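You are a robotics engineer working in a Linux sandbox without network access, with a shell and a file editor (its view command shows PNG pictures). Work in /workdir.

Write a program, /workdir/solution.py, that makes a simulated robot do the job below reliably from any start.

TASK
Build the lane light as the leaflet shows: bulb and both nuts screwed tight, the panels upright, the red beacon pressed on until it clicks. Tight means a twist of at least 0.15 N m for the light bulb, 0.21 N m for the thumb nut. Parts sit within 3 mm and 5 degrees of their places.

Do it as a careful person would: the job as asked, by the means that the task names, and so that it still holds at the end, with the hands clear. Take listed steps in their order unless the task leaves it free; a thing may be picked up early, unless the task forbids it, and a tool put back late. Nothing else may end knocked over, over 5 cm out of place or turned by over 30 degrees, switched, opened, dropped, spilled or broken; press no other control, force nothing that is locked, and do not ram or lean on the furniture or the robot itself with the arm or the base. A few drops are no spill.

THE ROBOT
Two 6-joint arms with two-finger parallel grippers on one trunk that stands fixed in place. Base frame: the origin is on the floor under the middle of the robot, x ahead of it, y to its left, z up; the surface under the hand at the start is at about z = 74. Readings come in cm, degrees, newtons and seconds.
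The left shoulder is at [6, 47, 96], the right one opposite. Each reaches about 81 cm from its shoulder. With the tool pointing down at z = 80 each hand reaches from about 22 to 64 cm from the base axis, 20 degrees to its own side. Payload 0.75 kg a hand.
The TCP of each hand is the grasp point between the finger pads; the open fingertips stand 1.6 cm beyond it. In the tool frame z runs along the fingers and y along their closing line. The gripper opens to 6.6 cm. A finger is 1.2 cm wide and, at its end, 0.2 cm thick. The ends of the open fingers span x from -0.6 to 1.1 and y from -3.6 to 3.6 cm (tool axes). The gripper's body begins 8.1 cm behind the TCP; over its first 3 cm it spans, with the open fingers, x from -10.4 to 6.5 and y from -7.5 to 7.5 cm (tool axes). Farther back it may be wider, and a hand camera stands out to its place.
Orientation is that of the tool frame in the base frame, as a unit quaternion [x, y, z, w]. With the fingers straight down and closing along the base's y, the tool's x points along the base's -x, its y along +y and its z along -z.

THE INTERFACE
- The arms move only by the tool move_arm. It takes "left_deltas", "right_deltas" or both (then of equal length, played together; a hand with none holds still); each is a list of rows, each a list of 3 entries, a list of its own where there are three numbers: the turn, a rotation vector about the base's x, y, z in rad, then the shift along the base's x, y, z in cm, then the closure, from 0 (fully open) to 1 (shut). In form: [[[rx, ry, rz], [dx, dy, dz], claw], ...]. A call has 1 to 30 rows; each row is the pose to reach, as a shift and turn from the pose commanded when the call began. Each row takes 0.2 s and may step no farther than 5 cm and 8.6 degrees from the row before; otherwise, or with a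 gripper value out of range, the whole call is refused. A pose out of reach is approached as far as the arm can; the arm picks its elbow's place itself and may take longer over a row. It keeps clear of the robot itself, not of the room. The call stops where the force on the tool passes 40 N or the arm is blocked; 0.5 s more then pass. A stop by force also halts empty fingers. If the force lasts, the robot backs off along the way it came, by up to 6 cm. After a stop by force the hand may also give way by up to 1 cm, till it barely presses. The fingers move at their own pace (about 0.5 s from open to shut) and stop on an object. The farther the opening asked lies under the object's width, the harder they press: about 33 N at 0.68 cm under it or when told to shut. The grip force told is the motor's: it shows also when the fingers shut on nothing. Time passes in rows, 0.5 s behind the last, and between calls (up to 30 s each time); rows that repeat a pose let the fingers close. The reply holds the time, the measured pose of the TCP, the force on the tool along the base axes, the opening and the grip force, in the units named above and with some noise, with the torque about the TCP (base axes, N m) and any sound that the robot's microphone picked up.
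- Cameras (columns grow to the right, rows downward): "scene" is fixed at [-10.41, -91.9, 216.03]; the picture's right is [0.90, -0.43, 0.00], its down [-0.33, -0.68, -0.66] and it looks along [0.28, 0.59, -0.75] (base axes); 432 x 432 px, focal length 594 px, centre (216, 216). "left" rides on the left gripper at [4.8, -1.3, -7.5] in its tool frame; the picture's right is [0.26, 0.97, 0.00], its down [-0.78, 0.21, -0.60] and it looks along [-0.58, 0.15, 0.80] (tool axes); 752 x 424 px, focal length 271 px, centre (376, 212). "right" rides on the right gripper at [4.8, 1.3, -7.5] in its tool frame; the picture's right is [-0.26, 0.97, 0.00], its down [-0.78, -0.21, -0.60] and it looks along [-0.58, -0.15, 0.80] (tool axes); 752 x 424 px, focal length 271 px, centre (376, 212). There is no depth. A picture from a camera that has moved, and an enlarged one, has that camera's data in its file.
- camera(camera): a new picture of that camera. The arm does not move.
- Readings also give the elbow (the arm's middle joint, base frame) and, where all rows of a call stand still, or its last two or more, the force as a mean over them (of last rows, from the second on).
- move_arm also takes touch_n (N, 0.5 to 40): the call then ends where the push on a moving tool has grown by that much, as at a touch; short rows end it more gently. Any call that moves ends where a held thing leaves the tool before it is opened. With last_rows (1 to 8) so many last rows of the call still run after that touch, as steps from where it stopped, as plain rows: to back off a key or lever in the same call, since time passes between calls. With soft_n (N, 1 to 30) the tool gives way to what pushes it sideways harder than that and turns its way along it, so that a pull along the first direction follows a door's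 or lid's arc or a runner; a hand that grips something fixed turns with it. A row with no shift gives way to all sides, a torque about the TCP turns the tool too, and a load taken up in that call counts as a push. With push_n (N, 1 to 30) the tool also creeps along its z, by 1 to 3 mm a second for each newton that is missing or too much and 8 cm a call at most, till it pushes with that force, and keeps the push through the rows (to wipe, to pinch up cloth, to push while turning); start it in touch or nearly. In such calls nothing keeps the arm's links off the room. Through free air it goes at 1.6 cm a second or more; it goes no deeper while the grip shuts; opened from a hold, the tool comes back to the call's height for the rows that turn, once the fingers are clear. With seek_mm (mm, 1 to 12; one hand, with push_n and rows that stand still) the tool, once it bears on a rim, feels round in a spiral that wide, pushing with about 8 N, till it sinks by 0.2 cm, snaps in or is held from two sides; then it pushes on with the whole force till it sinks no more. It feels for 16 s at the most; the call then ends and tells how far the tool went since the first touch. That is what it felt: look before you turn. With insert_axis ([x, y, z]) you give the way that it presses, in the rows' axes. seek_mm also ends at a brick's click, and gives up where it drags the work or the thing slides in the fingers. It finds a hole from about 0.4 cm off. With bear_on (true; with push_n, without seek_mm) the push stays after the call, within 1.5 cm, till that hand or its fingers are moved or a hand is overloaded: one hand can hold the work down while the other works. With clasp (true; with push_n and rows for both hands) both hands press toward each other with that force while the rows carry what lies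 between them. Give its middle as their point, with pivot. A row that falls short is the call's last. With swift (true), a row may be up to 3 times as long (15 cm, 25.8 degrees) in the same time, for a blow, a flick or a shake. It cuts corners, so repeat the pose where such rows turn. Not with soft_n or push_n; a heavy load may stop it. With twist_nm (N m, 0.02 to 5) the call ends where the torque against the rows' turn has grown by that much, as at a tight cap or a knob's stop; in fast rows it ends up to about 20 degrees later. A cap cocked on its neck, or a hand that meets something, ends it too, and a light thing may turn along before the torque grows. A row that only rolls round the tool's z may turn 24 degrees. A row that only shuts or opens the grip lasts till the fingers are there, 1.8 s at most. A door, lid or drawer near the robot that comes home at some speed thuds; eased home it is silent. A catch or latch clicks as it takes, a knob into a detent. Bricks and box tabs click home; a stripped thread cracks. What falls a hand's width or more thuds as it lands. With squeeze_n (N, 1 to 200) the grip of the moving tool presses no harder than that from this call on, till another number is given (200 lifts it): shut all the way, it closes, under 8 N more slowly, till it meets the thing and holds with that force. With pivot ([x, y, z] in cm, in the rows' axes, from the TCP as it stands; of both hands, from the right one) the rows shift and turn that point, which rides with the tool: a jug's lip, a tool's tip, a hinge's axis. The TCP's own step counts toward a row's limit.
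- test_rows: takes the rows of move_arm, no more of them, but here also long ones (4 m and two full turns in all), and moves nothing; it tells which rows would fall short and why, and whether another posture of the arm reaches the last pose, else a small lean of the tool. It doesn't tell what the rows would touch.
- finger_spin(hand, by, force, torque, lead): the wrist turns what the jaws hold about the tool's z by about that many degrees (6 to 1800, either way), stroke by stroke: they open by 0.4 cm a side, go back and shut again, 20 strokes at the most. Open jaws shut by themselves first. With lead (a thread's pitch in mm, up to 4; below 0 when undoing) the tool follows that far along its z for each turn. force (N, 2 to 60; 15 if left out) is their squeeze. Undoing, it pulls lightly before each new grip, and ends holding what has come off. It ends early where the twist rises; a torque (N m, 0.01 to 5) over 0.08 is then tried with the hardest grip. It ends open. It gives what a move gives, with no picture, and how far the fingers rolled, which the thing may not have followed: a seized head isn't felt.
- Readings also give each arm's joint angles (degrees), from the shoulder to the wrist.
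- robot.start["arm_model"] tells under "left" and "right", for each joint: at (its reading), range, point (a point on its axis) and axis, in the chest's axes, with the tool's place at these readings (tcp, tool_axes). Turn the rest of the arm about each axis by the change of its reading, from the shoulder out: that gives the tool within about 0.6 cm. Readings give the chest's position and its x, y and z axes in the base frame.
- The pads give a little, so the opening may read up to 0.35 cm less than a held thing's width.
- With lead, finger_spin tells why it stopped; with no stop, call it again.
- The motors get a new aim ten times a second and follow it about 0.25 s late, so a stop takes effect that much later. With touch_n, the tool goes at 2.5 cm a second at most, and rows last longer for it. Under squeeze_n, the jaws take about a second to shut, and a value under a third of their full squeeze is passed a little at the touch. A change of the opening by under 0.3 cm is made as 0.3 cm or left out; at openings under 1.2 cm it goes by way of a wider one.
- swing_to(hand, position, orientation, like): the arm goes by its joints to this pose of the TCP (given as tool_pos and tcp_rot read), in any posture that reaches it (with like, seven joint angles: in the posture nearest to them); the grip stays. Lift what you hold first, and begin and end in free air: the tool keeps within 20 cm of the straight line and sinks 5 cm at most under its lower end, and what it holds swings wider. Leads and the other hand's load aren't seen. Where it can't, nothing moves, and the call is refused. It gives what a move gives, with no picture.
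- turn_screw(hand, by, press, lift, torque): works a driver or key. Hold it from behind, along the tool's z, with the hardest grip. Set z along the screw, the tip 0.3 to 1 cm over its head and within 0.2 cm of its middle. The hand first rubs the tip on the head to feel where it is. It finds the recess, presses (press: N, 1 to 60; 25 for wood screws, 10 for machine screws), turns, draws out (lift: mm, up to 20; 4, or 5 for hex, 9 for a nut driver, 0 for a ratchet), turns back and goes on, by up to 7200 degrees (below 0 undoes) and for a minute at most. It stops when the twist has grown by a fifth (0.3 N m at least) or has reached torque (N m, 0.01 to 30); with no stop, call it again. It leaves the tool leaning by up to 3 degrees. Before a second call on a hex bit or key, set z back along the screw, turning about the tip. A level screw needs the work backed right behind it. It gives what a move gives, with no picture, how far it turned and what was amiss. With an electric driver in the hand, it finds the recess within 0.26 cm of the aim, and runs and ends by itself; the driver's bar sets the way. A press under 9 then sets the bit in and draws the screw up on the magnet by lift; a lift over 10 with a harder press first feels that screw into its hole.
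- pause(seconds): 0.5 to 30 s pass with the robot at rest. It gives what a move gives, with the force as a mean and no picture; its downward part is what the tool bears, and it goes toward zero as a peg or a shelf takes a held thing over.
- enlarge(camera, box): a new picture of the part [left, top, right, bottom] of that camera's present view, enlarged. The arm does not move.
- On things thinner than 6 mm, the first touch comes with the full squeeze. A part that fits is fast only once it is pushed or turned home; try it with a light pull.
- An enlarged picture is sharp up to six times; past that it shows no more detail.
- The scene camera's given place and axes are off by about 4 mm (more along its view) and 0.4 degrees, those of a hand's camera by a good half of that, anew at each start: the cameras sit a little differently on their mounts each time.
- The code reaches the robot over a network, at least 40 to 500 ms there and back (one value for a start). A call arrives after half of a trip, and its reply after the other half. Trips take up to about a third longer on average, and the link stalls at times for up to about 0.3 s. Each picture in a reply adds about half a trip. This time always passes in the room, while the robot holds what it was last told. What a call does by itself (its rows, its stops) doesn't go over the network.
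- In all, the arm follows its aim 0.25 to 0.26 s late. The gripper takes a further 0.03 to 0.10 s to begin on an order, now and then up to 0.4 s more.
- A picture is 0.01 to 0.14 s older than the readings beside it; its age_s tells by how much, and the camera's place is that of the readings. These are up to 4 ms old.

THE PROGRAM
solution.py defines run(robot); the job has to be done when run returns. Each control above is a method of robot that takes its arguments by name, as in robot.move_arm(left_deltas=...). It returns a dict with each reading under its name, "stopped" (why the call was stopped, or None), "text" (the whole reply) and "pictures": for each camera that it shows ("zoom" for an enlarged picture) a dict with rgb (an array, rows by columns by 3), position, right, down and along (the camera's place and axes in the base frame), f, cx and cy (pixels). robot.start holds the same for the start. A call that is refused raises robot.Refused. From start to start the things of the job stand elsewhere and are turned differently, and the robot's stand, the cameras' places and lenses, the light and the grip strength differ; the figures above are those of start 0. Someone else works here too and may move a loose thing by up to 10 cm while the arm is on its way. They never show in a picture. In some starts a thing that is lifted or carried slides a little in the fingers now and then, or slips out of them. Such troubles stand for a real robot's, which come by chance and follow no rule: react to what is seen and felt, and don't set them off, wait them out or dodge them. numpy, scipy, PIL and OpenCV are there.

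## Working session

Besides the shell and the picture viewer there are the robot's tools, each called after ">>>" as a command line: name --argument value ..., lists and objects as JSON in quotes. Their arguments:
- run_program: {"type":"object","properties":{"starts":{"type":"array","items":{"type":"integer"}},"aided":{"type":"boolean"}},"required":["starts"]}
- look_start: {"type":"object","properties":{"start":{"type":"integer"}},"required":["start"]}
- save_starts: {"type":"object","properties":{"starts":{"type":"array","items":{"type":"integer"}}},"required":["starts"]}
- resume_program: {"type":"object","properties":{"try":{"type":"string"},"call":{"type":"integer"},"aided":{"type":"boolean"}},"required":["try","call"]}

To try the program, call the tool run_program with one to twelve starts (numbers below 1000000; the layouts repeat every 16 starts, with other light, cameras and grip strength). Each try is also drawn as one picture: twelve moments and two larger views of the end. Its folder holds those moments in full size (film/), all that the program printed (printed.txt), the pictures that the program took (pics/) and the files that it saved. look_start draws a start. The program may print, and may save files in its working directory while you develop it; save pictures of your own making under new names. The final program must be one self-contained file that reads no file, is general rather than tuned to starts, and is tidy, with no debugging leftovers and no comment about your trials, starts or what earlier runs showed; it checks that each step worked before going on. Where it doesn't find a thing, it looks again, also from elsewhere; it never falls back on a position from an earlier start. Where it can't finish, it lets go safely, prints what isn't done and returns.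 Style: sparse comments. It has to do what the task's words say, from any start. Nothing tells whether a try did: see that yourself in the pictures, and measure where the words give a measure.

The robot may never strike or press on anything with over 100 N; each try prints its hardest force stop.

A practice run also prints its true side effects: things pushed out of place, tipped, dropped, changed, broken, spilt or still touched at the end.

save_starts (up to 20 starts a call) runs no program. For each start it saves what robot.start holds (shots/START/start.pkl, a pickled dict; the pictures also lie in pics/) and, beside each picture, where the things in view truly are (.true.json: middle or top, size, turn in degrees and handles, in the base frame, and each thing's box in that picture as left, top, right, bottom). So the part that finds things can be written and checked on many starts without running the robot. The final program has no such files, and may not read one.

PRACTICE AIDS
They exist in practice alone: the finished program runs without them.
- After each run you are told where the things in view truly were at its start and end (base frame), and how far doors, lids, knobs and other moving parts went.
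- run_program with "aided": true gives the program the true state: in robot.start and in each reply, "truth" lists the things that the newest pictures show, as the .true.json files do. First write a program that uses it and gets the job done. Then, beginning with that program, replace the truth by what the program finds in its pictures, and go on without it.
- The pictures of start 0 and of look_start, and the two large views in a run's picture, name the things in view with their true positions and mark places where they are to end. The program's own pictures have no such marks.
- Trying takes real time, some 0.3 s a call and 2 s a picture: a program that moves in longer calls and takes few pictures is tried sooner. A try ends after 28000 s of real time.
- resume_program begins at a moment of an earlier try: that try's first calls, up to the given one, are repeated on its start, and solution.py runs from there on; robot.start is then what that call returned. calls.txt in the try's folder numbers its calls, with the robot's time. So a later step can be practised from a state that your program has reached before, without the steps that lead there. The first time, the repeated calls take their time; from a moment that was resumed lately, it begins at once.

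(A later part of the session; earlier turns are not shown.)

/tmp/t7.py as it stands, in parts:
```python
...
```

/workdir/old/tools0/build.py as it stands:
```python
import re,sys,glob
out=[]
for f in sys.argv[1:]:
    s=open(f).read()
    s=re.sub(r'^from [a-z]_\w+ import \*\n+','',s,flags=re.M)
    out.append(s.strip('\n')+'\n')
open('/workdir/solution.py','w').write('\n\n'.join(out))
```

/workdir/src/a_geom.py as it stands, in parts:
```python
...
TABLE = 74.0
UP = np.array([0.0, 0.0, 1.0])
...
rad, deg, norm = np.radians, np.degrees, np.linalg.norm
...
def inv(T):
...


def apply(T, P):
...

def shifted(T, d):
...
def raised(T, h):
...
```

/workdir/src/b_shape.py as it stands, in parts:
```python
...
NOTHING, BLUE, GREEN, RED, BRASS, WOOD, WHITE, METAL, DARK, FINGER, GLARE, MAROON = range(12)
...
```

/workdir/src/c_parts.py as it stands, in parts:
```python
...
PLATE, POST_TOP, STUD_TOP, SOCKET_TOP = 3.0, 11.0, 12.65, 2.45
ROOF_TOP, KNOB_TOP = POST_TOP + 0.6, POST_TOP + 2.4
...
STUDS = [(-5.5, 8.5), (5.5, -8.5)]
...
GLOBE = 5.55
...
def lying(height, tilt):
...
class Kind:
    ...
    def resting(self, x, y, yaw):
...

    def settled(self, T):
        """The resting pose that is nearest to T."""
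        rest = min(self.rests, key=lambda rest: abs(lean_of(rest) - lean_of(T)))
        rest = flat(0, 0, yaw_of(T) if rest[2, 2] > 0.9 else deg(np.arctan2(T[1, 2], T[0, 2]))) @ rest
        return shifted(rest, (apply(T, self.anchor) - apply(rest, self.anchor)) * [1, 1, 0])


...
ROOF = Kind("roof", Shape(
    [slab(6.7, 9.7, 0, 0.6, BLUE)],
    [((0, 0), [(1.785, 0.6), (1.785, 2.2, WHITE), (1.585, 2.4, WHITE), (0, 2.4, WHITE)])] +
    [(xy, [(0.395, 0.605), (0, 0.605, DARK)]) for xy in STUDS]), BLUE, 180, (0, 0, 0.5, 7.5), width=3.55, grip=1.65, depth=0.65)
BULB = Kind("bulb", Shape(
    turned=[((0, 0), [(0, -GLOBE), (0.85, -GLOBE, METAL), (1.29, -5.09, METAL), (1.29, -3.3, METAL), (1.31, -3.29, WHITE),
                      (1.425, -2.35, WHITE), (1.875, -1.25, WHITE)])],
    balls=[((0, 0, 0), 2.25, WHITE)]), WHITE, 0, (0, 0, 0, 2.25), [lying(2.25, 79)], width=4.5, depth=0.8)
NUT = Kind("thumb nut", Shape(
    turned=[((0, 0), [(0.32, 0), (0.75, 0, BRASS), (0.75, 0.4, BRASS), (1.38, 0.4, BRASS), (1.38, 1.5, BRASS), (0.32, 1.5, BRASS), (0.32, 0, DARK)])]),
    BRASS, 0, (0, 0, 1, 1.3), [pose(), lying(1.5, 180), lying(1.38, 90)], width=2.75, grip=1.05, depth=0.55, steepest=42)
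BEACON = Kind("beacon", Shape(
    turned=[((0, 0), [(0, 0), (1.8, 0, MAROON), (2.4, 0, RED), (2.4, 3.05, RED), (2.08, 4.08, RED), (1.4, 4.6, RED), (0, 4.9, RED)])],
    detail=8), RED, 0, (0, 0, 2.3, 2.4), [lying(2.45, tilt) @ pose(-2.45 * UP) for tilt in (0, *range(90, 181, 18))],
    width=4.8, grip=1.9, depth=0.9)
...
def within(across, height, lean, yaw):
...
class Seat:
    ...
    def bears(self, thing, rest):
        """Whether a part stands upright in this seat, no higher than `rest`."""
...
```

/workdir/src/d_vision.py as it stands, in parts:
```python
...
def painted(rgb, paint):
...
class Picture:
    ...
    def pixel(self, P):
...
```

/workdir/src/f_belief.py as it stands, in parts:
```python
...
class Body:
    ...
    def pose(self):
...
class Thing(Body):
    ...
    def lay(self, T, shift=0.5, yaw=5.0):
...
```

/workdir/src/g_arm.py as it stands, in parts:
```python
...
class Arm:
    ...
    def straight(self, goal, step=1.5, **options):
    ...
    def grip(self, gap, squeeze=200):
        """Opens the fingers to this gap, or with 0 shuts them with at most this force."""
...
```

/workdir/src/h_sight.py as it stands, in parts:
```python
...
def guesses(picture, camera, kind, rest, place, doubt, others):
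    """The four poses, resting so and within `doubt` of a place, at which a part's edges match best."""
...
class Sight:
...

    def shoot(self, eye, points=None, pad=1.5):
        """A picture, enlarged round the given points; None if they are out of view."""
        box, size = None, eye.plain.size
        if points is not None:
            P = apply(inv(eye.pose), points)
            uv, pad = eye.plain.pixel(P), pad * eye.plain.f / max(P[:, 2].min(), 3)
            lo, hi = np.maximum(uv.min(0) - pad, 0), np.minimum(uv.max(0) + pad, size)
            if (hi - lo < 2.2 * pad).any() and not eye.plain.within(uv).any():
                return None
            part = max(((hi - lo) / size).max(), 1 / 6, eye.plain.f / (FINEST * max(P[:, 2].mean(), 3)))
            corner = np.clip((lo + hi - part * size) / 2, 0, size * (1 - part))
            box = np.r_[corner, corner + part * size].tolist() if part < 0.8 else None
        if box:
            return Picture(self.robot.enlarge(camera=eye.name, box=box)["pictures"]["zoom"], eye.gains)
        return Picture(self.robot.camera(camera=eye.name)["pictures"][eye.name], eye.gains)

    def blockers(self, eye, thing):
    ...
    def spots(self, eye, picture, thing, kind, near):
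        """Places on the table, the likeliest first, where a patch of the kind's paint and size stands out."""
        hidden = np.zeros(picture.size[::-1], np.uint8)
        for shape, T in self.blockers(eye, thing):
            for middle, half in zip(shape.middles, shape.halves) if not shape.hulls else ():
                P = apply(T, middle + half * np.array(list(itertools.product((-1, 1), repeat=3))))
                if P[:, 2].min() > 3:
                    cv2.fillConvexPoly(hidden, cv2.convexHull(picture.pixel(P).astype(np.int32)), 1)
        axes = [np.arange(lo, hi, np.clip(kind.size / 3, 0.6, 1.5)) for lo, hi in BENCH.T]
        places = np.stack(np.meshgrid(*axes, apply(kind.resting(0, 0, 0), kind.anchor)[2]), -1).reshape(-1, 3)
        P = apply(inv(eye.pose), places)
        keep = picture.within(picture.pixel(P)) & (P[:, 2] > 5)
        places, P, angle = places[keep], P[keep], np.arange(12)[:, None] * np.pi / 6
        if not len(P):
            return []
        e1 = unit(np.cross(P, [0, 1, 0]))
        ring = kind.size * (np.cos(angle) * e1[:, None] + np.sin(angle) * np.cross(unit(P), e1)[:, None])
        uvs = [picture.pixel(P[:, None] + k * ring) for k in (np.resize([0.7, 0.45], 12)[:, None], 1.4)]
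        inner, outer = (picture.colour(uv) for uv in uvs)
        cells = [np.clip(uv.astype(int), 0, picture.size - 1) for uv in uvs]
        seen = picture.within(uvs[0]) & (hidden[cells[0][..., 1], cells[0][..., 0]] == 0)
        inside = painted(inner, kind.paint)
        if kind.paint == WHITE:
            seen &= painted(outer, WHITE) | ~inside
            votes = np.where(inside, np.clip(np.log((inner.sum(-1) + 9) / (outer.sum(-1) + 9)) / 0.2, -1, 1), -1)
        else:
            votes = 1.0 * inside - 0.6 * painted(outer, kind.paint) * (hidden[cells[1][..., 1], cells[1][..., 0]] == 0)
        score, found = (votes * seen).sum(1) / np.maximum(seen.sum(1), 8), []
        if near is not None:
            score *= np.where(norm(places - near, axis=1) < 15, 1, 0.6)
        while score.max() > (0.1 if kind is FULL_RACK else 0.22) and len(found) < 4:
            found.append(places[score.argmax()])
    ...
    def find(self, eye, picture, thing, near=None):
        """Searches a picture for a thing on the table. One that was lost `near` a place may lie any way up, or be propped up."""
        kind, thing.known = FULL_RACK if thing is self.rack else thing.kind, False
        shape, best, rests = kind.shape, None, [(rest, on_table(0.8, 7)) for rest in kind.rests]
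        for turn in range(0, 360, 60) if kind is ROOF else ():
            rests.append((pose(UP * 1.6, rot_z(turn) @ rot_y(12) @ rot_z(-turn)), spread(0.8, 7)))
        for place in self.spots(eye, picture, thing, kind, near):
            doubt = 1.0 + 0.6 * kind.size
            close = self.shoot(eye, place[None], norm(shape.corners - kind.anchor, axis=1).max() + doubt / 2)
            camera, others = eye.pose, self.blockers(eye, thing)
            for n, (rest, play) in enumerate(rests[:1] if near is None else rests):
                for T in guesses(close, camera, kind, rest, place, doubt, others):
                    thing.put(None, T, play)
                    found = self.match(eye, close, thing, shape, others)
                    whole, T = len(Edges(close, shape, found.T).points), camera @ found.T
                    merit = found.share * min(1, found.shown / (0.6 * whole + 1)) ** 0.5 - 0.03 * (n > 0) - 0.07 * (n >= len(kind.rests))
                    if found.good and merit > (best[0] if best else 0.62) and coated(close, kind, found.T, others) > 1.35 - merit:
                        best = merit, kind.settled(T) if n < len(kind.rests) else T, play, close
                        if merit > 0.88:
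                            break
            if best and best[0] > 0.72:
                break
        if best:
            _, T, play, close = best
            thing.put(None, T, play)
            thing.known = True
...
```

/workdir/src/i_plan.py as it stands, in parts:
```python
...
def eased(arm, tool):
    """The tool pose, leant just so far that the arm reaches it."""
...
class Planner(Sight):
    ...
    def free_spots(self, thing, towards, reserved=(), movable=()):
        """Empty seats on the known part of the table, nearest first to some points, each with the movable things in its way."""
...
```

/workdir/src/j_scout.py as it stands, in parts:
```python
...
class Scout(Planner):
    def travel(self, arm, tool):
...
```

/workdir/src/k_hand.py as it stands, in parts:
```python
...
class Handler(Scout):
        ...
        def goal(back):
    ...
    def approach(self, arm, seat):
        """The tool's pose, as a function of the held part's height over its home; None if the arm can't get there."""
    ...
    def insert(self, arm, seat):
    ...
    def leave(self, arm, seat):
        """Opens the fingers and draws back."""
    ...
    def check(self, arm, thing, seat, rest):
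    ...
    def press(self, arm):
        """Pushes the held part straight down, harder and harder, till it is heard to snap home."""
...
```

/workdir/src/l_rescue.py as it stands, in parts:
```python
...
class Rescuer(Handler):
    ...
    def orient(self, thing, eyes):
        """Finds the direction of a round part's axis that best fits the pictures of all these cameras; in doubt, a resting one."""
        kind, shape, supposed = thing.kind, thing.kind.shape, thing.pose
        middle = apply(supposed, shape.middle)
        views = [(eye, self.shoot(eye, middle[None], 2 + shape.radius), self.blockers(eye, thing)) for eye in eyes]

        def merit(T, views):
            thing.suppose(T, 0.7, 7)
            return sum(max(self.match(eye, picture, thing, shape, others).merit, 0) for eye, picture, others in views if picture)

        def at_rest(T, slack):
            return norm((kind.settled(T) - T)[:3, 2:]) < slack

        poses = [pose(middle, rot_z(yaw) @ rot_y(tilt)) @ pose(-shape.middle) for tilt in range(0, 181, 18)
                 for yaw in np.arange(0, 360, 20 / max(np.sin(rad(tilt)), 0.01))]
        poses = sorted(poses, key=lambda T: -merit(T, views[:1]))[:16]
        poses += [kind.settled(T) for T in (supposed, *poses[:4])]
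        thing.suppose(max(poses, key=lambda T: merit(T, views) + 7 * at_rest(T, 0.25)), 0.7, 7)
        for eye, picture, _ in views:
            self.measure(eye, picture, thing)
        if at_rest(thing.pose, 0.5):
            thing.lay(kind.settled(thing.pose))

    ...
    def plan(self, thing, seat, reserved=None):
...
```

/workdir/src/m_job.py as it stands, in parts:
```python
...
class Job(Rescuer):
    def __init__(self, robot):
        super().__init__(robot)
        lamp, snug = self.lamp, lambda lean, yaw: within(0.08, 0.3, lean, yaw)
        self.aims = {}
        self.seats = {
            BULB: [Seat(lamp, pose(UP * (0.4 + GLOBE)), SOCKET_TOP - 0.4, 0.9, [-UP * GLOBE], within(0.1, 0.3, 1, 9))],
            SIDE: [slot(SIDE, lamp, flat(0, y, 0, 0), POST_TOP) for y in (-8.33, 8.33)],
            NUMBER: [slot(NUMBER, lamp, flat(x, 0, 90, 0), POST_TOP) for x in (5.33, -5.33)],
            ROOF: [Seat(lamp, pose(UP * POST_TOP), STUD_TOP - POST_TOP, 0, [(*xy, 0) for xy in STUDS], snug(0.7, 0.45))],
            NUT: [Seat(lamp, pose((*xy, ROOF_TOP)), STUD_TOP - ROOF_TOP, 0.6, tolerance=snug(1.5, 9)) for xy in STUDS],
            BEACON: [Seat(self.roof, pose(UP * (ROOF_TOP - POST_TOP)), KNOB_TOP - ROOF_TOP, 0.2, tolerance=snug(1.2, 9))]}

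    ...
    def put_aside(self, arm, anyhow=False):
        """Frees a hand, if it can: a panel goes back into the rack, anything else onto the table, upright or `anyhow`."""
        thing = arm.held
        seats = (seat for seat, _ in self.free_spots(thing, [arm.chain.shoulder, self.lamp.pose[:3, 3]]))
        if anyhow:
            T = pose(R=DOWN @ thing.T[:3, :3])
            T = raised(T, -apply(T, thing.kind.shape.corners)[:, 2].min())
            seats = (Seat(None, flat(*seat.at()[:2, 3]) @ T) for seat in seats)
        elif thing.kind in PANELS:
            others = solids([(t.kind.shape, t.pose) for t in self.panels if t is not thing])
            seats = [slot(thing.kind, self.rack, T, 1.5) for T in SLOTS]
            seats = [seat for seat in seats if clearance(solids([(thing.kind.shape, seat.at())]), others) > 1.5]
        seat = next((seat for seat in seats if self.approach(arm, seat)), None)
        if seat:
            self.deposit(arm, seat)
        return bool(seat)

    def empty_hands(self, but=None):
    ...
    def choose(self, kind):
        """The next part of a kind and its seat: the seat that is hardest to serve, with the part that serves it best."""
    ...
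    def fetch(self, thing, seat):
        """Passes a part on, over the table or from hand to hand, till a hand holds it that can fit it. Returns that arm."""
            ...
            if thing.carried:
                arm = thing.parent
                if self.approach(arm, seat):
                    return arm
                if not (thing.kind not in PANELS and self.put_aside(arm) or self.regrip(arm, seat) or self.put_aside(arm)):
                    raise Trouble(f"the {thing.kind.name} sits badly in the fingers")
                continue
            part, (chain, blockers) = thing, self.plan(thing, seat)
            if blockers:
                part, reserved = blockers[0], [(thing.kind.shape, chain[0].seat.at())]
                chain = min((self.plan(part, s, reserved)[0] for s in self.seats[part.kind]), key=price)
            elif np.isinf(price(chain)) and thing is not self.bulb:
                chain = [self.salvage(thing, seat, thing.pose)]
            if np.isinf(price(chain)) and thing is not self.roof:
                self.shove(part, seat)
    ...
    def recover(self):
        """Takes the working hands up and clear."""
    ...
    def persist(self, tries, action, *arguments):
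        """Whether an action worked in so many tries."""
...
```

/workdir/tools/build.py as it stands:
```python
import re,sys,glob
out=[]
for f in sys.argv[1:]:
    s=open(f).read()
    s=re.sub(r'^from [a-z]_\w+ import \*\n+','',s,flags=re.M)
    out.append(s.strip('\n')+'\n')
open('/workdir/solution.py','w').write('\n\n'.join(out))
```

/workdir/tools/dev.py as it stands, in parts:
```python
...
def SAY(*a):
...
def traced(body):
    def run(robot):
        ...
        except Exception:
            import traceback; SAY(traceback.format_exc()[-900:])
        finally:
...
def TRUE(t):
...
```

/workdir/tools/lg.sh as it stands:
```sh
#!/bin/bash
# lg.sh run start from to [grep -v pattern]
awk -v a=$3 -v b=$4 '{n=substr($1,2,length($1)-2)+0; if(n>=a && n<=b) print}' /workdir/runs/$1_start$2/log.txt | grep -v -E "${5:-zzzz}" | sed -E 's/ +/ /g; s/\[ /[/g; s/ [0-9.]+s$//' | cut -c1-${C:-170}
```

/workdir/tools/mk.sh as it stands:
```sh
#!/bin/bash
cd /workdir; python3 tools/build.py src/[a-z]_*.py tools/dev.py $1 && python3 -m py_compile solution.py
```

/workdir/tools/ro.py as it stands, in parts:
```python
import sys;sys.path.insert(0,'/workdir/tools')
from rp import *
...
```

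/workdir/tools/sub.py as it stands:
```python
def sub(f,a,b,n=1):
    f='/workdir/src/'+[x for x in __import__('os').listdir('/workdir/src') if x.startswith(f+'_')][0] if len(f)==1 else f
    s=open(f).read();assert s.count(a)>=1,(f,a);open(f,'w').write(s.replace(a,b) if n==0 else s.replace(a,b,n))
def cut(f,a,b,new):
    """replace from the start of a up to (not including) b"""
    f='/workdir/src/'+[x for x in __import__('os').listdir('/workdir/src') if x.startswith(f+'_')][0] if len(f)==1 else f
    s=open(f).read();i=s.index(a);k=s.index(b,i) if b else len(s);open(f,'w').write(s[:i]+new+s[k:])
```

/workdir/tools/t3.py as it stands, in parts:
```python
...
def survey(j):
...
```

```bash
cd /workdir && cat > /tmp/e.py <<'EOF'
import sys;sys.path.insert(0,'/workdir/tools')
from sub import *
sub('m','''        self.aims = {}
''','''        self.aims, self.reserved = {}, []
''')
sub('m','self.free_spots(thing, [arm.chain.shoulder, self.lamp.pose[:3, 3]]))','self.free_spots(thing, [arm.chain.shoulder, self.lamp.pose[:3, 3]], self.reserved))')
sub('m','''            if blockers:
                part, reserved = blockers[0], [(thing.kind.shape, chain[0].seat.at())]
                chain = min((self.plan(part, s, reserved)[0] for s in self.seats[part.kind]), key=price)
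''','''            self.reserved = [(thing.kind.shape, chain[0].seat.at())] if blockers else []
            if blockers:
                part = blockers[0]
                chain = min((self.plan(part, s, self.reserved)[0] for s in self.seats[part.kind]), key=price)
''')
sub('c','''    def settled(self, T):
        """The resting pose that is nearest to T."""''','''    def settled(self, T, level=0.0):
        """The resting pose, on a surface so high over the table, that is nearest to T."""''')
sub('c','* [1, 1, 0])\n','* [1, 1, 0] + level * UP)\n')
sub('h','''    def shoot(self, eye, points=None, pad=1.5):''','''    def level(self, places):
        """How high over the table a part comes to rest at each place: on the lamp's plate or roof, or else on the table."""
        over = (np.abs(apply(inv(self.lamp.pose), places)) < ROOF.shape.halves[0])[..., :2].all(-1)
        return over * (PLATE + ROOF_TOP * self.roof.fitted)

    def shoot(self, eye, points=None, pad=1.5):''')
sub('h','''"""Places on the table, the likeliest first, where''','''"""Places, the likeliest first, where''')
sub('h','''        P = apply(inv(eye.pose), places)
        keep = picture.within(picture.pixel(P)) & (P[:, 2] > 5)
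        places, P, angle = places[keep], P[keep], np.arange(12)[:, None] * np.pi / 6
''','''        level = self.level(places) * (near is not None and not kind.period)
        places[:, 2] += level
        P, pegs = apply(inv(eye.pose), places), apply(self.lamp.pose, [(*xy, 0) for xy in ((0, 0), *STUDS)])
        keep = picture.within(picture.pixel(P)) & (P[:, 2] > 5)
        keep &= (level == 0) | (norm((places[:, None] - pegs)[..., :2], axis=2).min(1) > 0.8 + kind.size)
        places, P, on_lamp, angle = places[keep], P[keep], level[keep, None] > 0, np.arange(12)[:, None] * np.pi / 6
''')
sub('h','''        seen = picture.within(uvs[0]) & (hidden[cells[0][..., 1], cells[0][..., 0]] == 0)''','''        seen = picture.within(uvs[0]) & (on_lamp | (hidden[cells[0][..., 1], cells[0][..., 0]] == 0))''')
sub('h','seen &= painted(outer, WHITE) | ~inside','seen &= np.where(on_lamp, painted(outer, BLUE), painted(outer, WHITE)) | ~inside')
sub('h','''        """Searches a picture for a thing on the table. One that was lost `near` a place may lie any way up, or be propped up."""''',
'''        """Searches a picture for a thing. One that was lost `near` a place may lie any way up, on the lamp, or be propped up."""''')
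sub('h','''            doubt = 1.0 + 0.6 * kind.size
''','''            doubt, level = 1.0 + 0.6 * kind.size, (place - apply(kind.resting(0, 0, 0), kind.anchor))[2]
''')
sub('h','for T in guesses(close, camera, kind, rest, place, doubt, others):','for T in guesses(close, camera, kind, raised(rest, level), place, doubt, others):')
sub('h','kind.settled(T) if n <','kind.settled(T, level) if n <')
sub('l','''        middle = apply(supposed, shape.middle)
''','''        middle = apply(supposed, shape.middle)
        settled = functools.partial(kind.settled, level=self.level(middle) * (middle[2] > TABLE + PLATE))
''')
sub('l','norm((kind.settled(T) - T)[:3, 2:]) < slack','norm((settled(T) - T)[:3, 2:]) < slack')
sub('l','poses += [kind.settled(T) for T in','poses += [settled(T) for T in')
sub('l','thing.lay(kind.settled(thing.pose))','thing.lay(settled(thing.pose))')
EOF
python3 /tmp/e.py; cat > tools/t6.py <<'EOF'
def drop_on(j,thing,seat,xy,h):
    arm=j.fetch(thing,seat);goal=j.approach(arm,seat)
    at=apply(j.lamp.pose,(*xy,h));d=at-seat.at()[:3,3]
    j.travel(arm,shifted(goal(0),d+UP*(9 if thing is j.bulb else 2)));arm.straight(eased(arm,shifted(goal(0),d)))
    arm.held=None;arm.grip(thing.kind.width+1.2);arm.straight(eased(arm,raised(arm.pose,3)));arm.held=thing
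    try: arm.grip(0)
    except Trouble as e: SAY(e)
    j.recover()
def fit(j,kind):
    j.empty_hands(but=kind);thing,seat=j.choose(kind);j.aims[thing]=seat
    rest=seat.rest
    if not seat.bears(thing,rest):
        arm=j.fetch(thing,seat);j.insert(arm,seat)
        if kind is BEACON: arm.heard='';j.press(arm);rest=0
        j.leave(arm,seat);j.check(arm,thing,seat,rest)
    thing.fitted=True;SAY('fitted',kind.name)
_rl=Job.relocate
def rl(s,t): _rl(s,t);SAY('found',TRUE(t))
Job.relocate=rl
def body(robot):
    j=Job(robot);j.survey();rng=np.random.default_rng(int(abs(robot.start['left_tool_pos'][0])*1000))
    j.persist(2,drop_on,j,j.bulb,j.seats[BULB][0],(rng.uniform(-1,1),4.6*np.sign(j.lamp.pose[1,3]-3)),GLOBE+1.5)
    if not j.persist(3,fit,j,BULB): return
    if not j.persist(3,j.fit_next,ROOF,None): return
    t,seat=j.choose(NUT);xy=seat.home[:2,3]*rng.uniform(.4,.7,2)
    j.persist(2,drop_on,j,t,seat,xy,ROOF_TOP+rng.uniform(2,4))
    if not (j.persist(3,fit,j,NUT) and j.persist(3,fit,j,NUT)): return
    j.persist(2,drop_on,j,j.beacon,j.seats[BEACON][0],(-rng.uniform(1,3),rng.uniform(3,5)*np.sign(j.lamp.pose[1,3]-10)),ROOF_TOP+3)
    j.persist(3,fit,j,BEACON)
run=traced(body)
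EOF
tools/mk.sh tools/t6.py
```

```text
(no output)
```

>>> run_program --starts '[82,83,84,88,91,93]' --aided true

```text
start 82: the program ran to its end; ended at 2 s after 2 calls; force stops 0; side effects: none; picture: runs/045_start82/film.png
truly, at the start (base frame, cm): side panel middle [53.4, 29.4, 79.9], turned -55.0 degrees; number panel middle [60.8, 34.6, 79.9], turned -55.0 degrees; side panel middle [57.1, 32.0, 79.9], turned -55.0 degrees; number panel middle [64.4, 37.2, 79.9], turned -55.0 degrees; lamp roof middle [53.9, -19.7, 75.2], turned 178.0 degrees; light bulb middle [30.2, -3.7, 75.9], turned -150.0 degrees; thumb nut middle [38.4, 1.2, 74.7], turned -171.0 degrees; thumb nut middle [32.5, -20.1, 74.7], turned -26.0 degrees; red beacon middle [50.6, -36.2, 76.4], turned -171.0 degrees; bulb holder middle [38.0, -10.0, 75.0], turned -90.0 degrees
truly, at the end (base frame, cm): side panel middle [53.4, 29.4, 79.9], turned -55.0 degrees; number panel middle [60.8, 34.6, 79.9], turned -55.0 degrees; side panel middle [57.1, 32.0, 79.9], turned -55.0 degrees; number panel middle [64.4, 37.2, 79.9], turned -55.0 degrees; lamp roof middle [53.9, -19.7, 75.2], turned 178.0 degrees; light bulb middle [30.2, -3.7, 75.9], turned -150.0 degrees; thumb nut middle [38.4, 1.2, 74.7], turned -171.0 degrees; thumb nut middle [32.5, -20.1, 74.7], turned -26.0 degrees; red beacon middle [50.6, -36.2, 76.4], turned -171.0 degrees; bulb holder middle [38.0, -10.0, 75.0], turned -90.0 degrees
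[2] Traceback (most recent call last):
  File "solution.py", line 2517, in run
    try: body(TAP)
         ~~~~^^^^^
  File "solution.py", line 2563, in body
    j=Job(robot);j.survey();rng=np.random.default_rng(int(abs(robot.start['left_tool_pos'][0])*1000))
                 ~~~~~~~~^^
  File "solution.py", line 1591, in survey
    self.calibrate(arm)
    ~~~~~~~~~~~~~~^^^^^
  File "solution.py", line 1109, in calibrate
    found = self.match(arm.eye, picture, arm, fingers, ())
  File "solution.py", line 1068, in match
    return locate(picture, shape, T, S, others)
  File "solution.py", line 614, in locate
    starts = [fit(small, shape, start, T, prior, others, (9, 5)).T for start in starts]
              ~~~^^^^^^^^^^^^^^^^^^^^^^^^^^^^^^^^^^^^^^^^^^^^^^^
TypeError: fit() takes 2 positional arguments but 7 were given

start 83: the program ran to its end; ended at 2 s after 2 calls; force stops 0; side effects: none; picture: runs/045_start83/film.png
truly, at the start (base frame, cm): side panel middle [46.9, 25.7, 79.9], turned -113.0 degrees; number panel middle [55.2, 22.2, 79.9], turned -113.0 degrees; side panel middle [51.1, 23.9, 79.9], turned -113.0 degrees; number panel middle [59.4, 20.4, 79.9], turned -113.0 degrees; lamp roof middle [65.7, -32.9, 75.2], turned 90.0 degrees; light bulb middle [31.5, 1.1, 75.9], turned -161.0 degrees; thumb nut middle [35.0, -12.4, 74.7], turned 23.0 degrees; thumb nut middle [51.7, -39.4, 74.7], turned 82.0 degrees; red beacon middle [35.6, -34.9, 76.4], turned 12.0 degrees; bulb holder middle [33.0, -25.0, 75.0], turned -90.0 degrees; panel rack middle [53.4, 22.9, 75.0], turned -113.0 degrees
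truly, at the end (base frame, cm): side panel middle [46.9, 25.7, 79.9], turned -113.0 degrees; number panel middle [55.2, 22.2, 79.9], turned -113.0 degrees; side panel middle [51.1, 23.9, 79.9], turned -113.0 degrees; number panel middle [59.4, 20.4, 79.9], turned -113.0 degrees; lamp roof middle [65.7, -32.9, 75.2], turned 90.0 degrees; light bulb middle [31.5, 1.1, 75.9], turned -161.0 degrees; thumb nut middle [35.0, -12.4, 74.7], turned 23.0 degrees; thumb nut middle [51.7, -39.4, 74.7], turned 82.0 degrees; red beacon middle [35.6, -34.9, 76.4], turned 12.0 degrees; bulb holder middle [33.0, -25.0, 75.0], turned -90.0 degrees; panel rack middle [53.4, 22.9, 75.0], turned -113.0 degrees
[2] Traceback (most recent call last):
  File "solution.py", line 2517, in run
    try: body(TAP)
         ~~~~^^^^^
  File "solution.py", line 2563, in body
    j=Job(robot);j.survey();rng=np.random.default_rng(int(abs(robot.start['left_tool_pos'][0])*1000))
                 ~~~~~~~~^^
  File "solution.py", line 1591, in survey
    self.calibrate(arm)
    ~~~~~~~~~~~~~~^^^^^
  File "solution.py", line 1109, in calibrate
    found = self.match(arm.eye, picture, arm, fingers, ())
  File "solution.py", line 1068, in match
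    return locate(picture, shape, T, S, others)
  File "solution.py", line 614, in locate
    starts = [fit(small, shape, start, T, prior, others, (9, 5)).T for start in starts]
              ~~~^^^^^^^^^^^^^^^^^^^^^^^^^^^^^^^^^^^^^^^^^^^^^^^
TypeError: fit() takes 2 positional arguments but 7 were given

start 84: the program ran to its end; ended at 2 s after 2 calls; force stops 0; side effects: none; picture: runs/045_start84/film.png
truly, at the start (base frame, cm): side panel middle [37.2, 34.1, 79.9], turned -90.0 degrees; number panel middle [46.2, 34.0, 79.9], turned -90.0 degrees; side panel middle [41.7, 34.1, 79.9], turned -90.0 degrees; number panel middle [50.7, 34.0, 79.9], turned -90.0 degrees; lamp roof middle [51.6, -18.8, 75.2], turned -130.0 degrees; light bulb middle [30.1, 8.1, 75.9], turned -173.0 degrees; thumb nut middle [28.6, -2.0, 74.7], turned -127.0 degrees; thumb nut middle [42.7, -38.4, 74.7], turned -152.0 degrees; red beacon middle [30.6, -25.4, 76.4], turned -10.0 degrees; bulb holder middle [33.0, -10.0, 75.0], turned -90.0 degrees; panel rack middle [44.2, 34.1, 75.0], turned -90.0 degrees
truly, at the end (base frame, cm): side panel middle [37.2, 34.1, 79.9], turned -90.0 degrees; number panel middle [46.2, 34.0, 79.9], turned -90.0 degrees; side panel middle [41.7, 34.1, 79.9], turned -90.0 degrees; number panel middle [50.7, 34.0, 79.9], turned -90.0 degrees; lamp roof middle [51.6, -18.8, 75.2], turned -130.0 degrees; light bulb middle [30.1, 8.1, 75.9], turned -173.0 degrees; thumb nut middle [28.6, -2.0, 74.7], turned -127.0 degrees; thumb nut middle [42.7, -38.4, 74.7], turned -152.0 degrees; red beacon middle [30.6, -25.4, 76.4], turned -10.0 degrees; bulb holder middle [33.0, -10.0, 75.0], turned -90.0 degrees; panel rack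 middle [44.2, 34.1, 75.0], turned -90.0 degrees
[2] Traceback (most recent call last):
  File "solution.py", line 2517, in run
    try: body(TAP)
         ~~~~^^^^^
  File "solution.py", line 2563, in body
    j=Job(robot);j.survey();rng=np.random.default_rng(int(abs(robot.start['left_tool_pos'][0])*1000))
                 ~~~~~~~~^^
  File "solution.py", line 1591, in survey
    self.calibrate(arm)
    ~~~~~~~~~~~~~~^^^^^
  File "solution.py", line 1109, in calibrate
    found = self.match(arm.eye, picture, arm, fingers, ())
  File "solution.py", line 1068, in match
    return locate(picture, shape, T, S, others)
  File "solution.py", line 614, in locate
    starts = [fit(small, shape, start, T, prior, others, (9, 5)).T for start in starts]
              ~~~^^^^^^^^^^^^^^^^^^^^^^^^^^^^^^^^^^^^^^^^^^^^^^^
TypeError: fit() takes 2 positional arguments but 7 were given

start 88: the program ran to its end; ended at 2 s after 2 calls; force stops 0; side effects: none; picture: runs/045_start88/film.png
truly, at the start (base frame, cm): side panel middle [35.8, 38.6, 79.9], turned -105.0 degrees; number panel middle [44.5, 36.2, 79.9], turned -105.0 degrees; side panel middle [40.1, 37.4, 79.9], turned -105.0 degrees; number panel middle [48.8, 35.0, 79.9], turned -105.0 degrees; lamp roof middle [51.5, -14.2, 75.2], turned 88.0 degrees; light bulb middle [38.8, -14.9, 75.9], turned -104.0 degrees; thumb nut middle [35.8, -24.3, 74.7], turned -47.0 degrees; thumb nut middle [32.3, 0.6, 74.7], turned -73.0 degrees; red beacon middle [34.0, -38.6, 76.4], turned -52.0 degrees; bulb holder middle [28.0, -10.0, 75.0], turned -90.0 degrees
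truly, at the end (base frame, cm): side panel middle [35.8, 38.6, 79.9], turned -105.0 degrees; number panel middle [44.5, 36.2, 79.9], turned -105.0 degrees; side panel middle [40.1, 37.4, 79.9], turned -105.0 degrees; number panel middle [48.8, 35.0, 79.9], turned -105.0 degrees; lamp roof middle [51.5, -14.2, 75.2], turned 88.0 degrees; light bulb middle [38.8, -14.9, 75.9], turned -104.0 degrees; thumb nut middle [35.8, -24.3, 74.7], turned -47.0 degrees; thumb nut middle [32.3, 0.6, 74.7], turned -73.0 degrees; red beacon middle [34.0, -38.6, 76.4], turned -52.0 degrees; bulb holder middle [28.0, -10.0, 75.0], turned -90.0 degrees
[2] Traceback (most recent call last):
  File "solution.py", line 2517, in run
    try: body(TAP)
         ~~~~^^^^^
  File "solution.py", line 2563, in body
    j=Job(robot);j.survey();rng=np.random.default_rng(int(abs(robot.start['left_tool_pos'][0])*1000))
                 ~~~~~~~~^^
  File "solution.py", line 1591, in survey
    self.calibrate(arm)
    ~~~~~~~~~~~~~~^^^^^
  File "solution.py", line 1109, in calibrate
    found = self.match(arm.eye, picture, arm, fingers, ())
  File "solution.py", line 1068, in match
    return locate(picture, shape, T, S, others)
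  File "solution.py", line 614, in locate
    starts = [fit(small, shape, start, T, prior, others, (9, 5)).T for start in starts]
              ~~~^^^^^^^^^^^^^^^^^^^^^^^^^^^^^^^^^^^^^^^^^^^^^^^
TypeError: fit() takes 2 positional arguments but 7 were given

start 91: the program ran to its end; ended at 2 s after 2 calls; force stops 0; side effects: none; picture: runs/045_start91/film.png
truly, at the start (base frame, cm): side panel middle [42.7, 23.8, 79.9], turned -69.0 degrees; number panel middle [51.1, 27.0, 79.9], turned -69.0 degrees; side panel middle [46.9, 25.4, 79.9], turned -69.0 degrees; number panel middle [55.3, 28.6, 79.9], turned -69.0 degrees; lamp roof middle [59.5, -38.0, 75.2], turned -32.0 degrees; light bulb middle [35.7, -3.1, 75.9], turned 156.0 degrees; thumb nut middle [54.7, -17.2, 74.7], turned -29.0 degrees; thumb nut middle [32.0, -24.2, 74.7], turned 84.0 degrees; red beacon middle [39.7, -28.0, 76.4], turned 179.0 degrees; bulb holder middle [38.0, -20.0, 75.0], turned -90.0 degrees; panel rack middle [49.2, 26.3, 75.0], turned -69.0 degrees
truly, at the end (base frame, cm): side panel middle [42.7, 23.8, 79.9], turned -69.0 degrees; number panel middle [51.1, 27.0, 79.9], turned -69.0 degrees; side panel middle [46.9, 25.4, 79.9], turned -69.0 degrees; number panel middle [55.3, 28.6, 79.9], turned -69.0 degrees; lamp roof middle [59.5, -38.0, 75.2], turned -32.0 degrees; light bulb middle [35.7, -3.1, 75.9], turned 156.0 degrees; thumb nut middle [54.7, -17.2, 74.7], turned -29.0 degrees; thumb nut middle [32.0, -24.2, 74.7], turned 84.0 degrees; red beacon middle [39.7, -28.0, 76.4], turned 179.0 degrees; bulb holder middle [38.0, -20.0, 75.0], turned -90.0 degrees; panel rack middle [49.2, 26.3, 75.0], turned -69.0 degrees
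[2] Traceback (most recent call last):
  File "solution.py", line 2517, in run
    try: body(TAP)
         ~~~~^^^^^
  File "solution.py", line 2563, in body
    j=Job(robot);j.survey();rng=np.random.default_rng(int(abs(robot.start['left_tool_pos'][0])*1000))
                 ~~~~~~~~^^
  File "solution.py", line 1591, in survey
    self.calibrate(arm)
    ~~~~~~~~~~~~~~^^^^^
  File "solution.py", line 1109, in calibrate
    found = self.match(arm.eye, picture, arm, fingers, ())
  File "solution.py", line 1068, in match
    return locate(picture, shape, T, S, others)
  File "solution.py", line 614, in locate
    starts = [fit(small, shape, start, T, prior, others, (9, 5)).T for start in starts]
              ~~~^^^^^^^^^^^^^^^^^^^^^^^^^^^^^^^^^^^^^^^^^^^^^^^
TypeError: fit() takes 2 positional arguments but 7 were given

start 93: the program ran to its end; ended at 2 s after 2 calls; force stops 0; side effects: none; picture: runs/045_start93/film.png
truly, at the start (base frame, cm): side panel middle [40.8, 25.1, 79.9], turned -73.0 degrees; number panel middle [49.4, 27.7, 79.9], turned -73.0 degrees; side panel middle [45.1, 26.4, 79.9], turned -73.0 degrees; number panel middle [53.7, 29.0, 79.9], turned -73.0 degrees; lamp roof middle [48.9, -20.3, 75.2], turned -78.0 degrees; light bulb middle [30.5, 9.1, 75.9], turned 146.0 degrees; thumb nut middle [23.9, -26.0, 74.7], turned 112.0 degrees; thumb nut middle [25.0, -33.3, 74.7], turned 106.0 degrees; red beacon middle [33.8, -30.7, 76.4], turned -69.0 degrees; bulb holder middle [28.0, -15.0, 75.0], turned -90.0 degrees; panel rack middle [47.5, 27.1, 75.0], turned -73.0 degrees; leaflet middle [71.6, 15.4, 87.3], turned -94.0 degrees
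truly, at the end (base frame, cm): side panel middle [40.8, 25.1, 79.9], turned -73.0 degrees; number panel middle [49.4, 27.7, 79.9], turned -73.0 degrees; side panel middle [45.1, 26.4, 79.9], turned -73.0 degrees; number panel middle [53.7, 29.0, 79.9], turned -73.0 degrees; lamp roof middle [48.9, -20.3, 75.2], turned -78.0 degrees; light bulb middle [30.5, 9.1, 75.9], turned 146.0 degrees; thumb nut middle [23.9, -26.0, 74.7], turned 112.0 degrees; thumb nut middle [25.0, -33.3, 74.7], turned 106.0 degrees; red beacon middle [33.8, -30.7, 76.4], turned -69.0 degrees; bulb holder middle [28.0, -15.0, 75.0], turned -90.0 degrees; panel rack middle [47.5, 27.1, 75.0], turned -73.0 degrees; leaflet middle [71.6, 15.4, 87.3], turned -94.0 degrees
[2] Traceback (most recent call last):
  File "solution.py", line 2517, in run
    try: body(TAP)
         ~~~~^^^^^
  File "solution.py", line 2563, in body
    j=Job(robot);j.survey();rng=np.random.default_rng(int(abs(robot.start['left_tool_pos'][0])*1000))
                 ~~~~~~~~^^
  File "solution.py", line 1591, in survey
    self.calibrate(arm)
    ~~~~~~~~~~~~~~^^^^^
  File "solution.py", line 1109, in calibrate
    found = self.match(arm.eye, picture, arm, fingers, ())
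  File "solution.py", line 1068, in match
    return locate(picture, shape, T, S, others)
  File "solution.py", line 614, in locate
    starts = [fit(small, shape, start, T, prior, others, (9, 5)).T for start in starts]
              ~~~^^^^^^^^^^^^^^^^^^^^^^^^^^^^^^^^^^^^^^^^^^^^^^^
TypeError: fit() takes 2 positional arguments but 7 were given
```

```bash
cd /workdir && sed -i 's/def fit(j/def FIT(j/; s/,fit,j,/,FIT,j,/g' tools/t6.py && sed -i 's/traceback.format_exc()\[-900:\]/traceback.format_exc()[-300:]/' tools/dev.py && tools/mk.sh tools/t6.py && grep -c FIT solution.py
```

```text
4
```

>>> run_program --starts '[83,84,88,93]' --aided true

```text
start 83: the program ran to its end; ended at 503 s after 333 calls; force stops 2, the hardest at 51 N; side effects: none; picture: runs/046_start83/film.png
truly, at the start (base frame, cm): side panel middle [46.9, 25.7, 79.9], turned -113.0 degrees; number panel middle [55.2, 22.2, 79.9], turned -113.0 degrees; side panel middle [51.1, 23.9, 79.9], turned -113.0 degrees; number panel middle [59.4, 20.4, 79.9], turned -113.0 degrees; lamp roof middle [65.7, -32.9, 75.2], turned 90.0 degrees; light bulb middle [31.5, 1.1, 75.9], turned -161.0 degrees; thumb nut middle [35.0, -12.4, 74.7], turned 23.0 degrees; thumb nut middle [51.7, -39.4, 74.7], turned 82.0 degrees; red beacon middle [35.6, -34.9, 76.4], turned 12.0 degrees; bulb holder middle [33.0, -25.0, 75.0], turned -90.0 degrees; panel rack middle [53.4, 22.9, 75.0], turned -113.0 degrees
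truly, at the end (base frame, cm): side panel middle [46.9, 25.7, 79.9], turned -113.0 degrees; number panel middle [55.2, 22.2, 79.9], turned -113.0 degrees; side panel middle [51.1, 23.9, 79.9], turned -113.0 degrees; number panel middle [59.4, 20.4, 79.9], turned -113.0 degrees; lamp roof middle [46.1, -5.9, 89.2], turned 90.0 degrees; thumb nut middle [40.5, 2.5, 89.9], turned 76.0 degrees; thumb nut middle [51.5, -14.5, 89.9], turned 103.0 degrees; red beacon middle [46.1, -5.9, 91.1], turned 2.0 degrees; bulb holder middle [33.0, -25.0, 75.0], turned -90.0 degrees; panel rack middle [53.4, 22.9, 75.0], turned -113.0 degrees; leaflet middle [79.3, 4.1, 87.3], turned -87.0 degrees
[46] setback: the right hand met something
[49] setback: the right hand met something
[85] fitted bulb
[137] setback: the thumb nut is not where it was
[140] setback: the thumb nut is not where it was
[152] found thumb nut [34.34 -4.57 74.75] lean 0 TRUE [34.2, -4.8, 74.7] tilt 0
[200] fitted thumb nut
[250] fitted thumb nut
[268] the beacon slipped out of the fingers
[281] found beacon [ 42.26 -12.09  91.05] lean 0 TRUE [42.1, -12.3, 91.0] tilt 0
[333] fitted beacon

start 84: the program ran to its end; ended at 589 s after 401 calls; force stops 0; side effects: none; picture: runs/046_start84/film.png
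truly, at the start (base frame, cm): side panel middle [37.2, 34.1, 79.9], turned -90.0 degrees; number panel middle [46.2, 34.0, 79.9], turned -90.0 degrees; side panel middle [41.7, 34.1, 79.9], turned -90.0 degrees; number panel middle [50.7, 34.0, 79.9], turned -90.0 degrees; lamp roof middle [51.6, -18.8, 75.2], turned -130.0 degrees; light bulb middle [30.1, 8.1, 75.9], turned -173.0 degrees; thumb nut middle [28.6, -2.0, 74.7], turned -127.0 degrees; thumb nut middle [42.7, -38.4, 74.7], turned -152.0 degrees; red beacon middle [30.6, -25.4, 76.4], turned -10.0 degrees; bulb holder middle [33.0, -10.0, 75.0], turned -90.0 degrees; panel rack middle [44.2, 34.1, 75.0], turned -90.0 degrees
truly, at the end (base frame, cm): side panel middle [37.2, 34.1, 79.9], turned -90.0 degrees; number panel middle [46.2, 34.0, 79.9], turned -90.0 degrees; side panel middle [41.7, 34.1, 79.9], turned -90.0 degrees; number panel middle [50.7, 34.0, 79.9], turned -90.0 degrees; lamp roof middle [46.1, 9.0, 89.2], turned -90.0 degrees; light bulb middle [46.0, 9.0, 82.2], turned 159.0 degrees; thumb nut middle [40.5, 17.5, 89.9], turned -68.0 degrees; thumb nut middle [51.5, 0.5, 89.9], turned -46.0 degrees; red beacon middle [46.1, 9.0, 91.1], turned -9.0 degrees; bulb holder middle [33.0, -10.0, 75.0], turned -90.0 degrees; panel rack middle [44.2, 34.1, 75.0], turned -90.0 degrees; leaflet middle [78.1, -0.3, 87.3], turned -94.0 degrees
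[41] setback: the bulb slipped out of the fingers
[45] setback: the bulb is not where it was
[53] found bulb [30.7   8.09 75.93] lean 79 TRUE [30.6, 7.8, 75.9] tilt 79
[103] fitted bulb
[173] the thumb nut slipped out of the fingers
[185] found thumb nut [49.    3.51 89.35] lean 0 TRUE [49.1, 3.5, 89.3] tilt 0
[251] fitted thumb nut
[257] setback: the thumb nut is not where it was
[269] found thumb nut [26.52 -9.78 74.75] lean 0 TRUE [26.6, -9.9, 74.7] tilt 0
[316] fitted thumb nut
[334] the beacon slipped out of the fingers
[346] found beacon [43.36  1.31 91.05] lean 0 TRUE [43.5, 1.3, 91.0] tilt 0
[401] fitted beacon

start 88: the program ran to its end; ended at 220 s after 107 calls; force stops 0; side effects: none; picture: runs/046_start88/film.png
truly, at the start (base frame, cm): side panel middle [35.8, 38.6, 79.9], turned -105.0 degrees; number panel middle [44.5, 36.2, 79.9], turned -105.0 degrees; side panel middle [40.1, 37.4, 79.9], turned -105.0 degrees; number panel middle [48.8, 35.0, 79.9], turned -105.0 degrees; lamp roof middle [51.5, -14.2, 75.2], turned 88.0 degrees; light bulb middle [38.8, -14.9, 75.9], turned -104.0 degrees; thumb nut middle [35.8, -24.3, 74.7], turned -47.0 degrees; thumb nut middle [32.3, 0.6, 74.7], turned -73.0 degrees; red beacon middle [34.0, -38.6, 76.4], turned -52.0 degrees; bulb holder middle [28.0, -10.0, 75.0], turned -90.0 degrees
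truly, at the end (base frame, cm): side panel middle [35.8, 38.6, 79.9], turned -105.0 degrees; number panel middle [44.5, 36.2, 79.9], turned -105.0 degrees; side panel middle [40.1, 37.4, 79.9], turned -105.0 degrees; number panel middle [48.8, 35.0, 79.9], turned -105.0 degrees; lamp roof middle [51.5, -14.2, 75.2], turned 88.0 degrees; light bulb middle [41.4, 13.9, 80.9], turned -112.0 degrees; thumb nut middle [35.8, -24.3, 74.7], turned -47.0 degrees; thumb nut middle [32.3, 0.6, 74.7], turned -73.0 degrees; red beacon middle [34.0, -38.6, 76.4], turned -52.0 degrees; panel rack middle [42.5, 36.7, 75.0], turned -105.0 degrees; bulb holder middle [28.0, -10.0, 75.0], turned -90.0 degrees; leaflet middle [72.6, 7.0, 87.3], turned -89.0 degrees
[47] the bulb slipped out of the fingers
[63] found bulb [42.15 13.32 78.94] lean 79 TRUE [41.4, 13.9, 80.9] tilt 0
[67] setback: the bulb is not where it was
[83] found bulb [42.15 13.54 78.94] lean 79 TRUE [41.4, 13.9, 80.9] tilt 0
[87] setback: the bulb is not where it was
[103] found bulb [42.15 13.58 78.94] lean 79 TRUE [41.4, 13.9, 80.9] tilt 0
[107] setback: the bulb is not where it was

start 93: the program ran to its end; ended at 547 s after 348 calls; force stops 0; side effects: none; picture: runs/046_start93/film.png
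truly, at the start (base frame, cm): side panel middle [40.8, 25.1, 79.9], turned -73.0 degrees; number panel middle [49.4, 27.7, 79.9], turned -73.0 degrees; side panel middle [45.1, 26.4, 79.9], turned -73.0 degrees; number panel middle [53.7, 29.0, 79.9], turned -73.0 degrees; lamp roof middle [48.9, -20.3, 75.2], turned -78.0 degrees; light bulb middle [30.5, 9.1, 75.9], turned 146.0 degrees; thumb nut middle [23.9, -26.0, 74.7], turned 112.0 degrees; thumb nut middle [25.0, -33.3, 74.7], turned 106.0 degrees; red beacon middle [33.8, -30.7, 76.4], turned -69.0 degrees; bulb holder middle [28.0, -15.0, 75.0], turned -90.0 degrees; panel rack middle [47.5, 27.1, 75.0], turned -73.0 degrees; leaflet middle [71.6, 15.4, 87.3], turned -94.0 degrees
truly, at the end (base frame, cm): side panel middle [40.8, 25.1, 79.9], turned -73.0 degrees; number panel middle [49.4, 27.7, 79.9], turned -73.0 degrees; side panel middle [45.1, 26.4, 79.9], turned -73.0 degrees; number panel middle [53.7, 29.0, 79.9], turned -73.0 degrees; lamp roof middle [48.9, -20.3, 75.2], turned -78.0 degrees; light bulb middle [41.2, -0.8, 80.9], turned 108.0 degrees; thumb nut middle [23.9, -26.0, 74.7], turned 112.0 degrees; thumb nut middle [25.0, -33.3, 74.7], turned 106.0 degrees; red beacon middle [33.8, -30.7, 76.4], turned -69.0 degrees; panel rack middle [47.5, 27.1, 75.0], turned -73.0 degrees; bulb holder middle [28.0, -15.0, 75.0], turned -90.0 degrees; leaflet middle [71.6, 15.4, 87.3], turned -94.0 degrees
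[48] the bulb slipped out of the fingers
[148] setback: did not find the bulb
[247] setback: did not find the bulb
[348] setback: did not find the bulb
```

```bash
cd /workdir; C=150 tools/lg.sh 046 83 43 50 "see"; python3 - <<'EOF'
import sys;sys.path.insert(0,'/workdir/tools')
from sub import *
if 'lying(GLOBE, 0)' not in open('/workdir/src/c_parts.py').read():
    sub('c','[lying(2.25, 79)]','[lying(2.25, 79), lying(GLOBE, 0)]')
s=open('/workdir/tools/t6.py').read()
i=s.index('    j.persist(2,drop_on,j,j.bulb')
open('/workdir/tools/t7.py','w').write(s[:i]+'''    for h in (1.5,7):
        j.persist(1,drop_on,j,j.bulb,j.seats[BULB][0],(rng.uniform(-1,1),4.6*np.sign(j.lamp.pose[1,3]-3)),GLOBE+h)
        if not j.persist(3,FIT,j,BULB): return
        j.bulb.fitted=False
run=traced(body)
''')
EOF
tools/mk.sh tools/t7.py; grep -n "lying(GLOBE" src/c_parts.py
```

```text
[43] straight right [0.02 0.02 0.12 -0.06 0.01 -0.08] F [-0.1 0.2 -3.7]
[44] pick bulb in hand [-0. -0.01 -0.17 0.5 0.38 -0.05]
[45] travel right [45.26 -10.35 92.8 ] miss [0.09 -0.01 -0.08 0.52 0.02 -0.09]
[46] !! row 6 (right hand): the force on the tool passed its limit at 46 N (the readings are from after the stop) []
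[46] PRINT setback: the right hand met something
[47] straight right [0.3 0.42 0.77 1.98 -0.27 0.21] F [0.7 1.1 -1.7]
[48] travel right [45.31 -10.13 93.49] miss [0.14 0.21 0.61 1.07 -0.24 -0.2 ]
[49] !! row 7 (right hand): the force on the tool passed its limit at 51 N (the readings are from after the stop) []
[49] PRINT setback: the right hand met something
[50] travel right [45.53 -5.53 88.75] miss [0.13 0.21 0.92 2.54 -0.16 -0.18]
78:    balls=[((0, 0, 0), 2.25, WHITE)]), WHITE, 0, (0, 0, 0, 2.25), [lying(2.25, 79), lying(GLOBE, 0)], width=4.5, depth=0.8)
```

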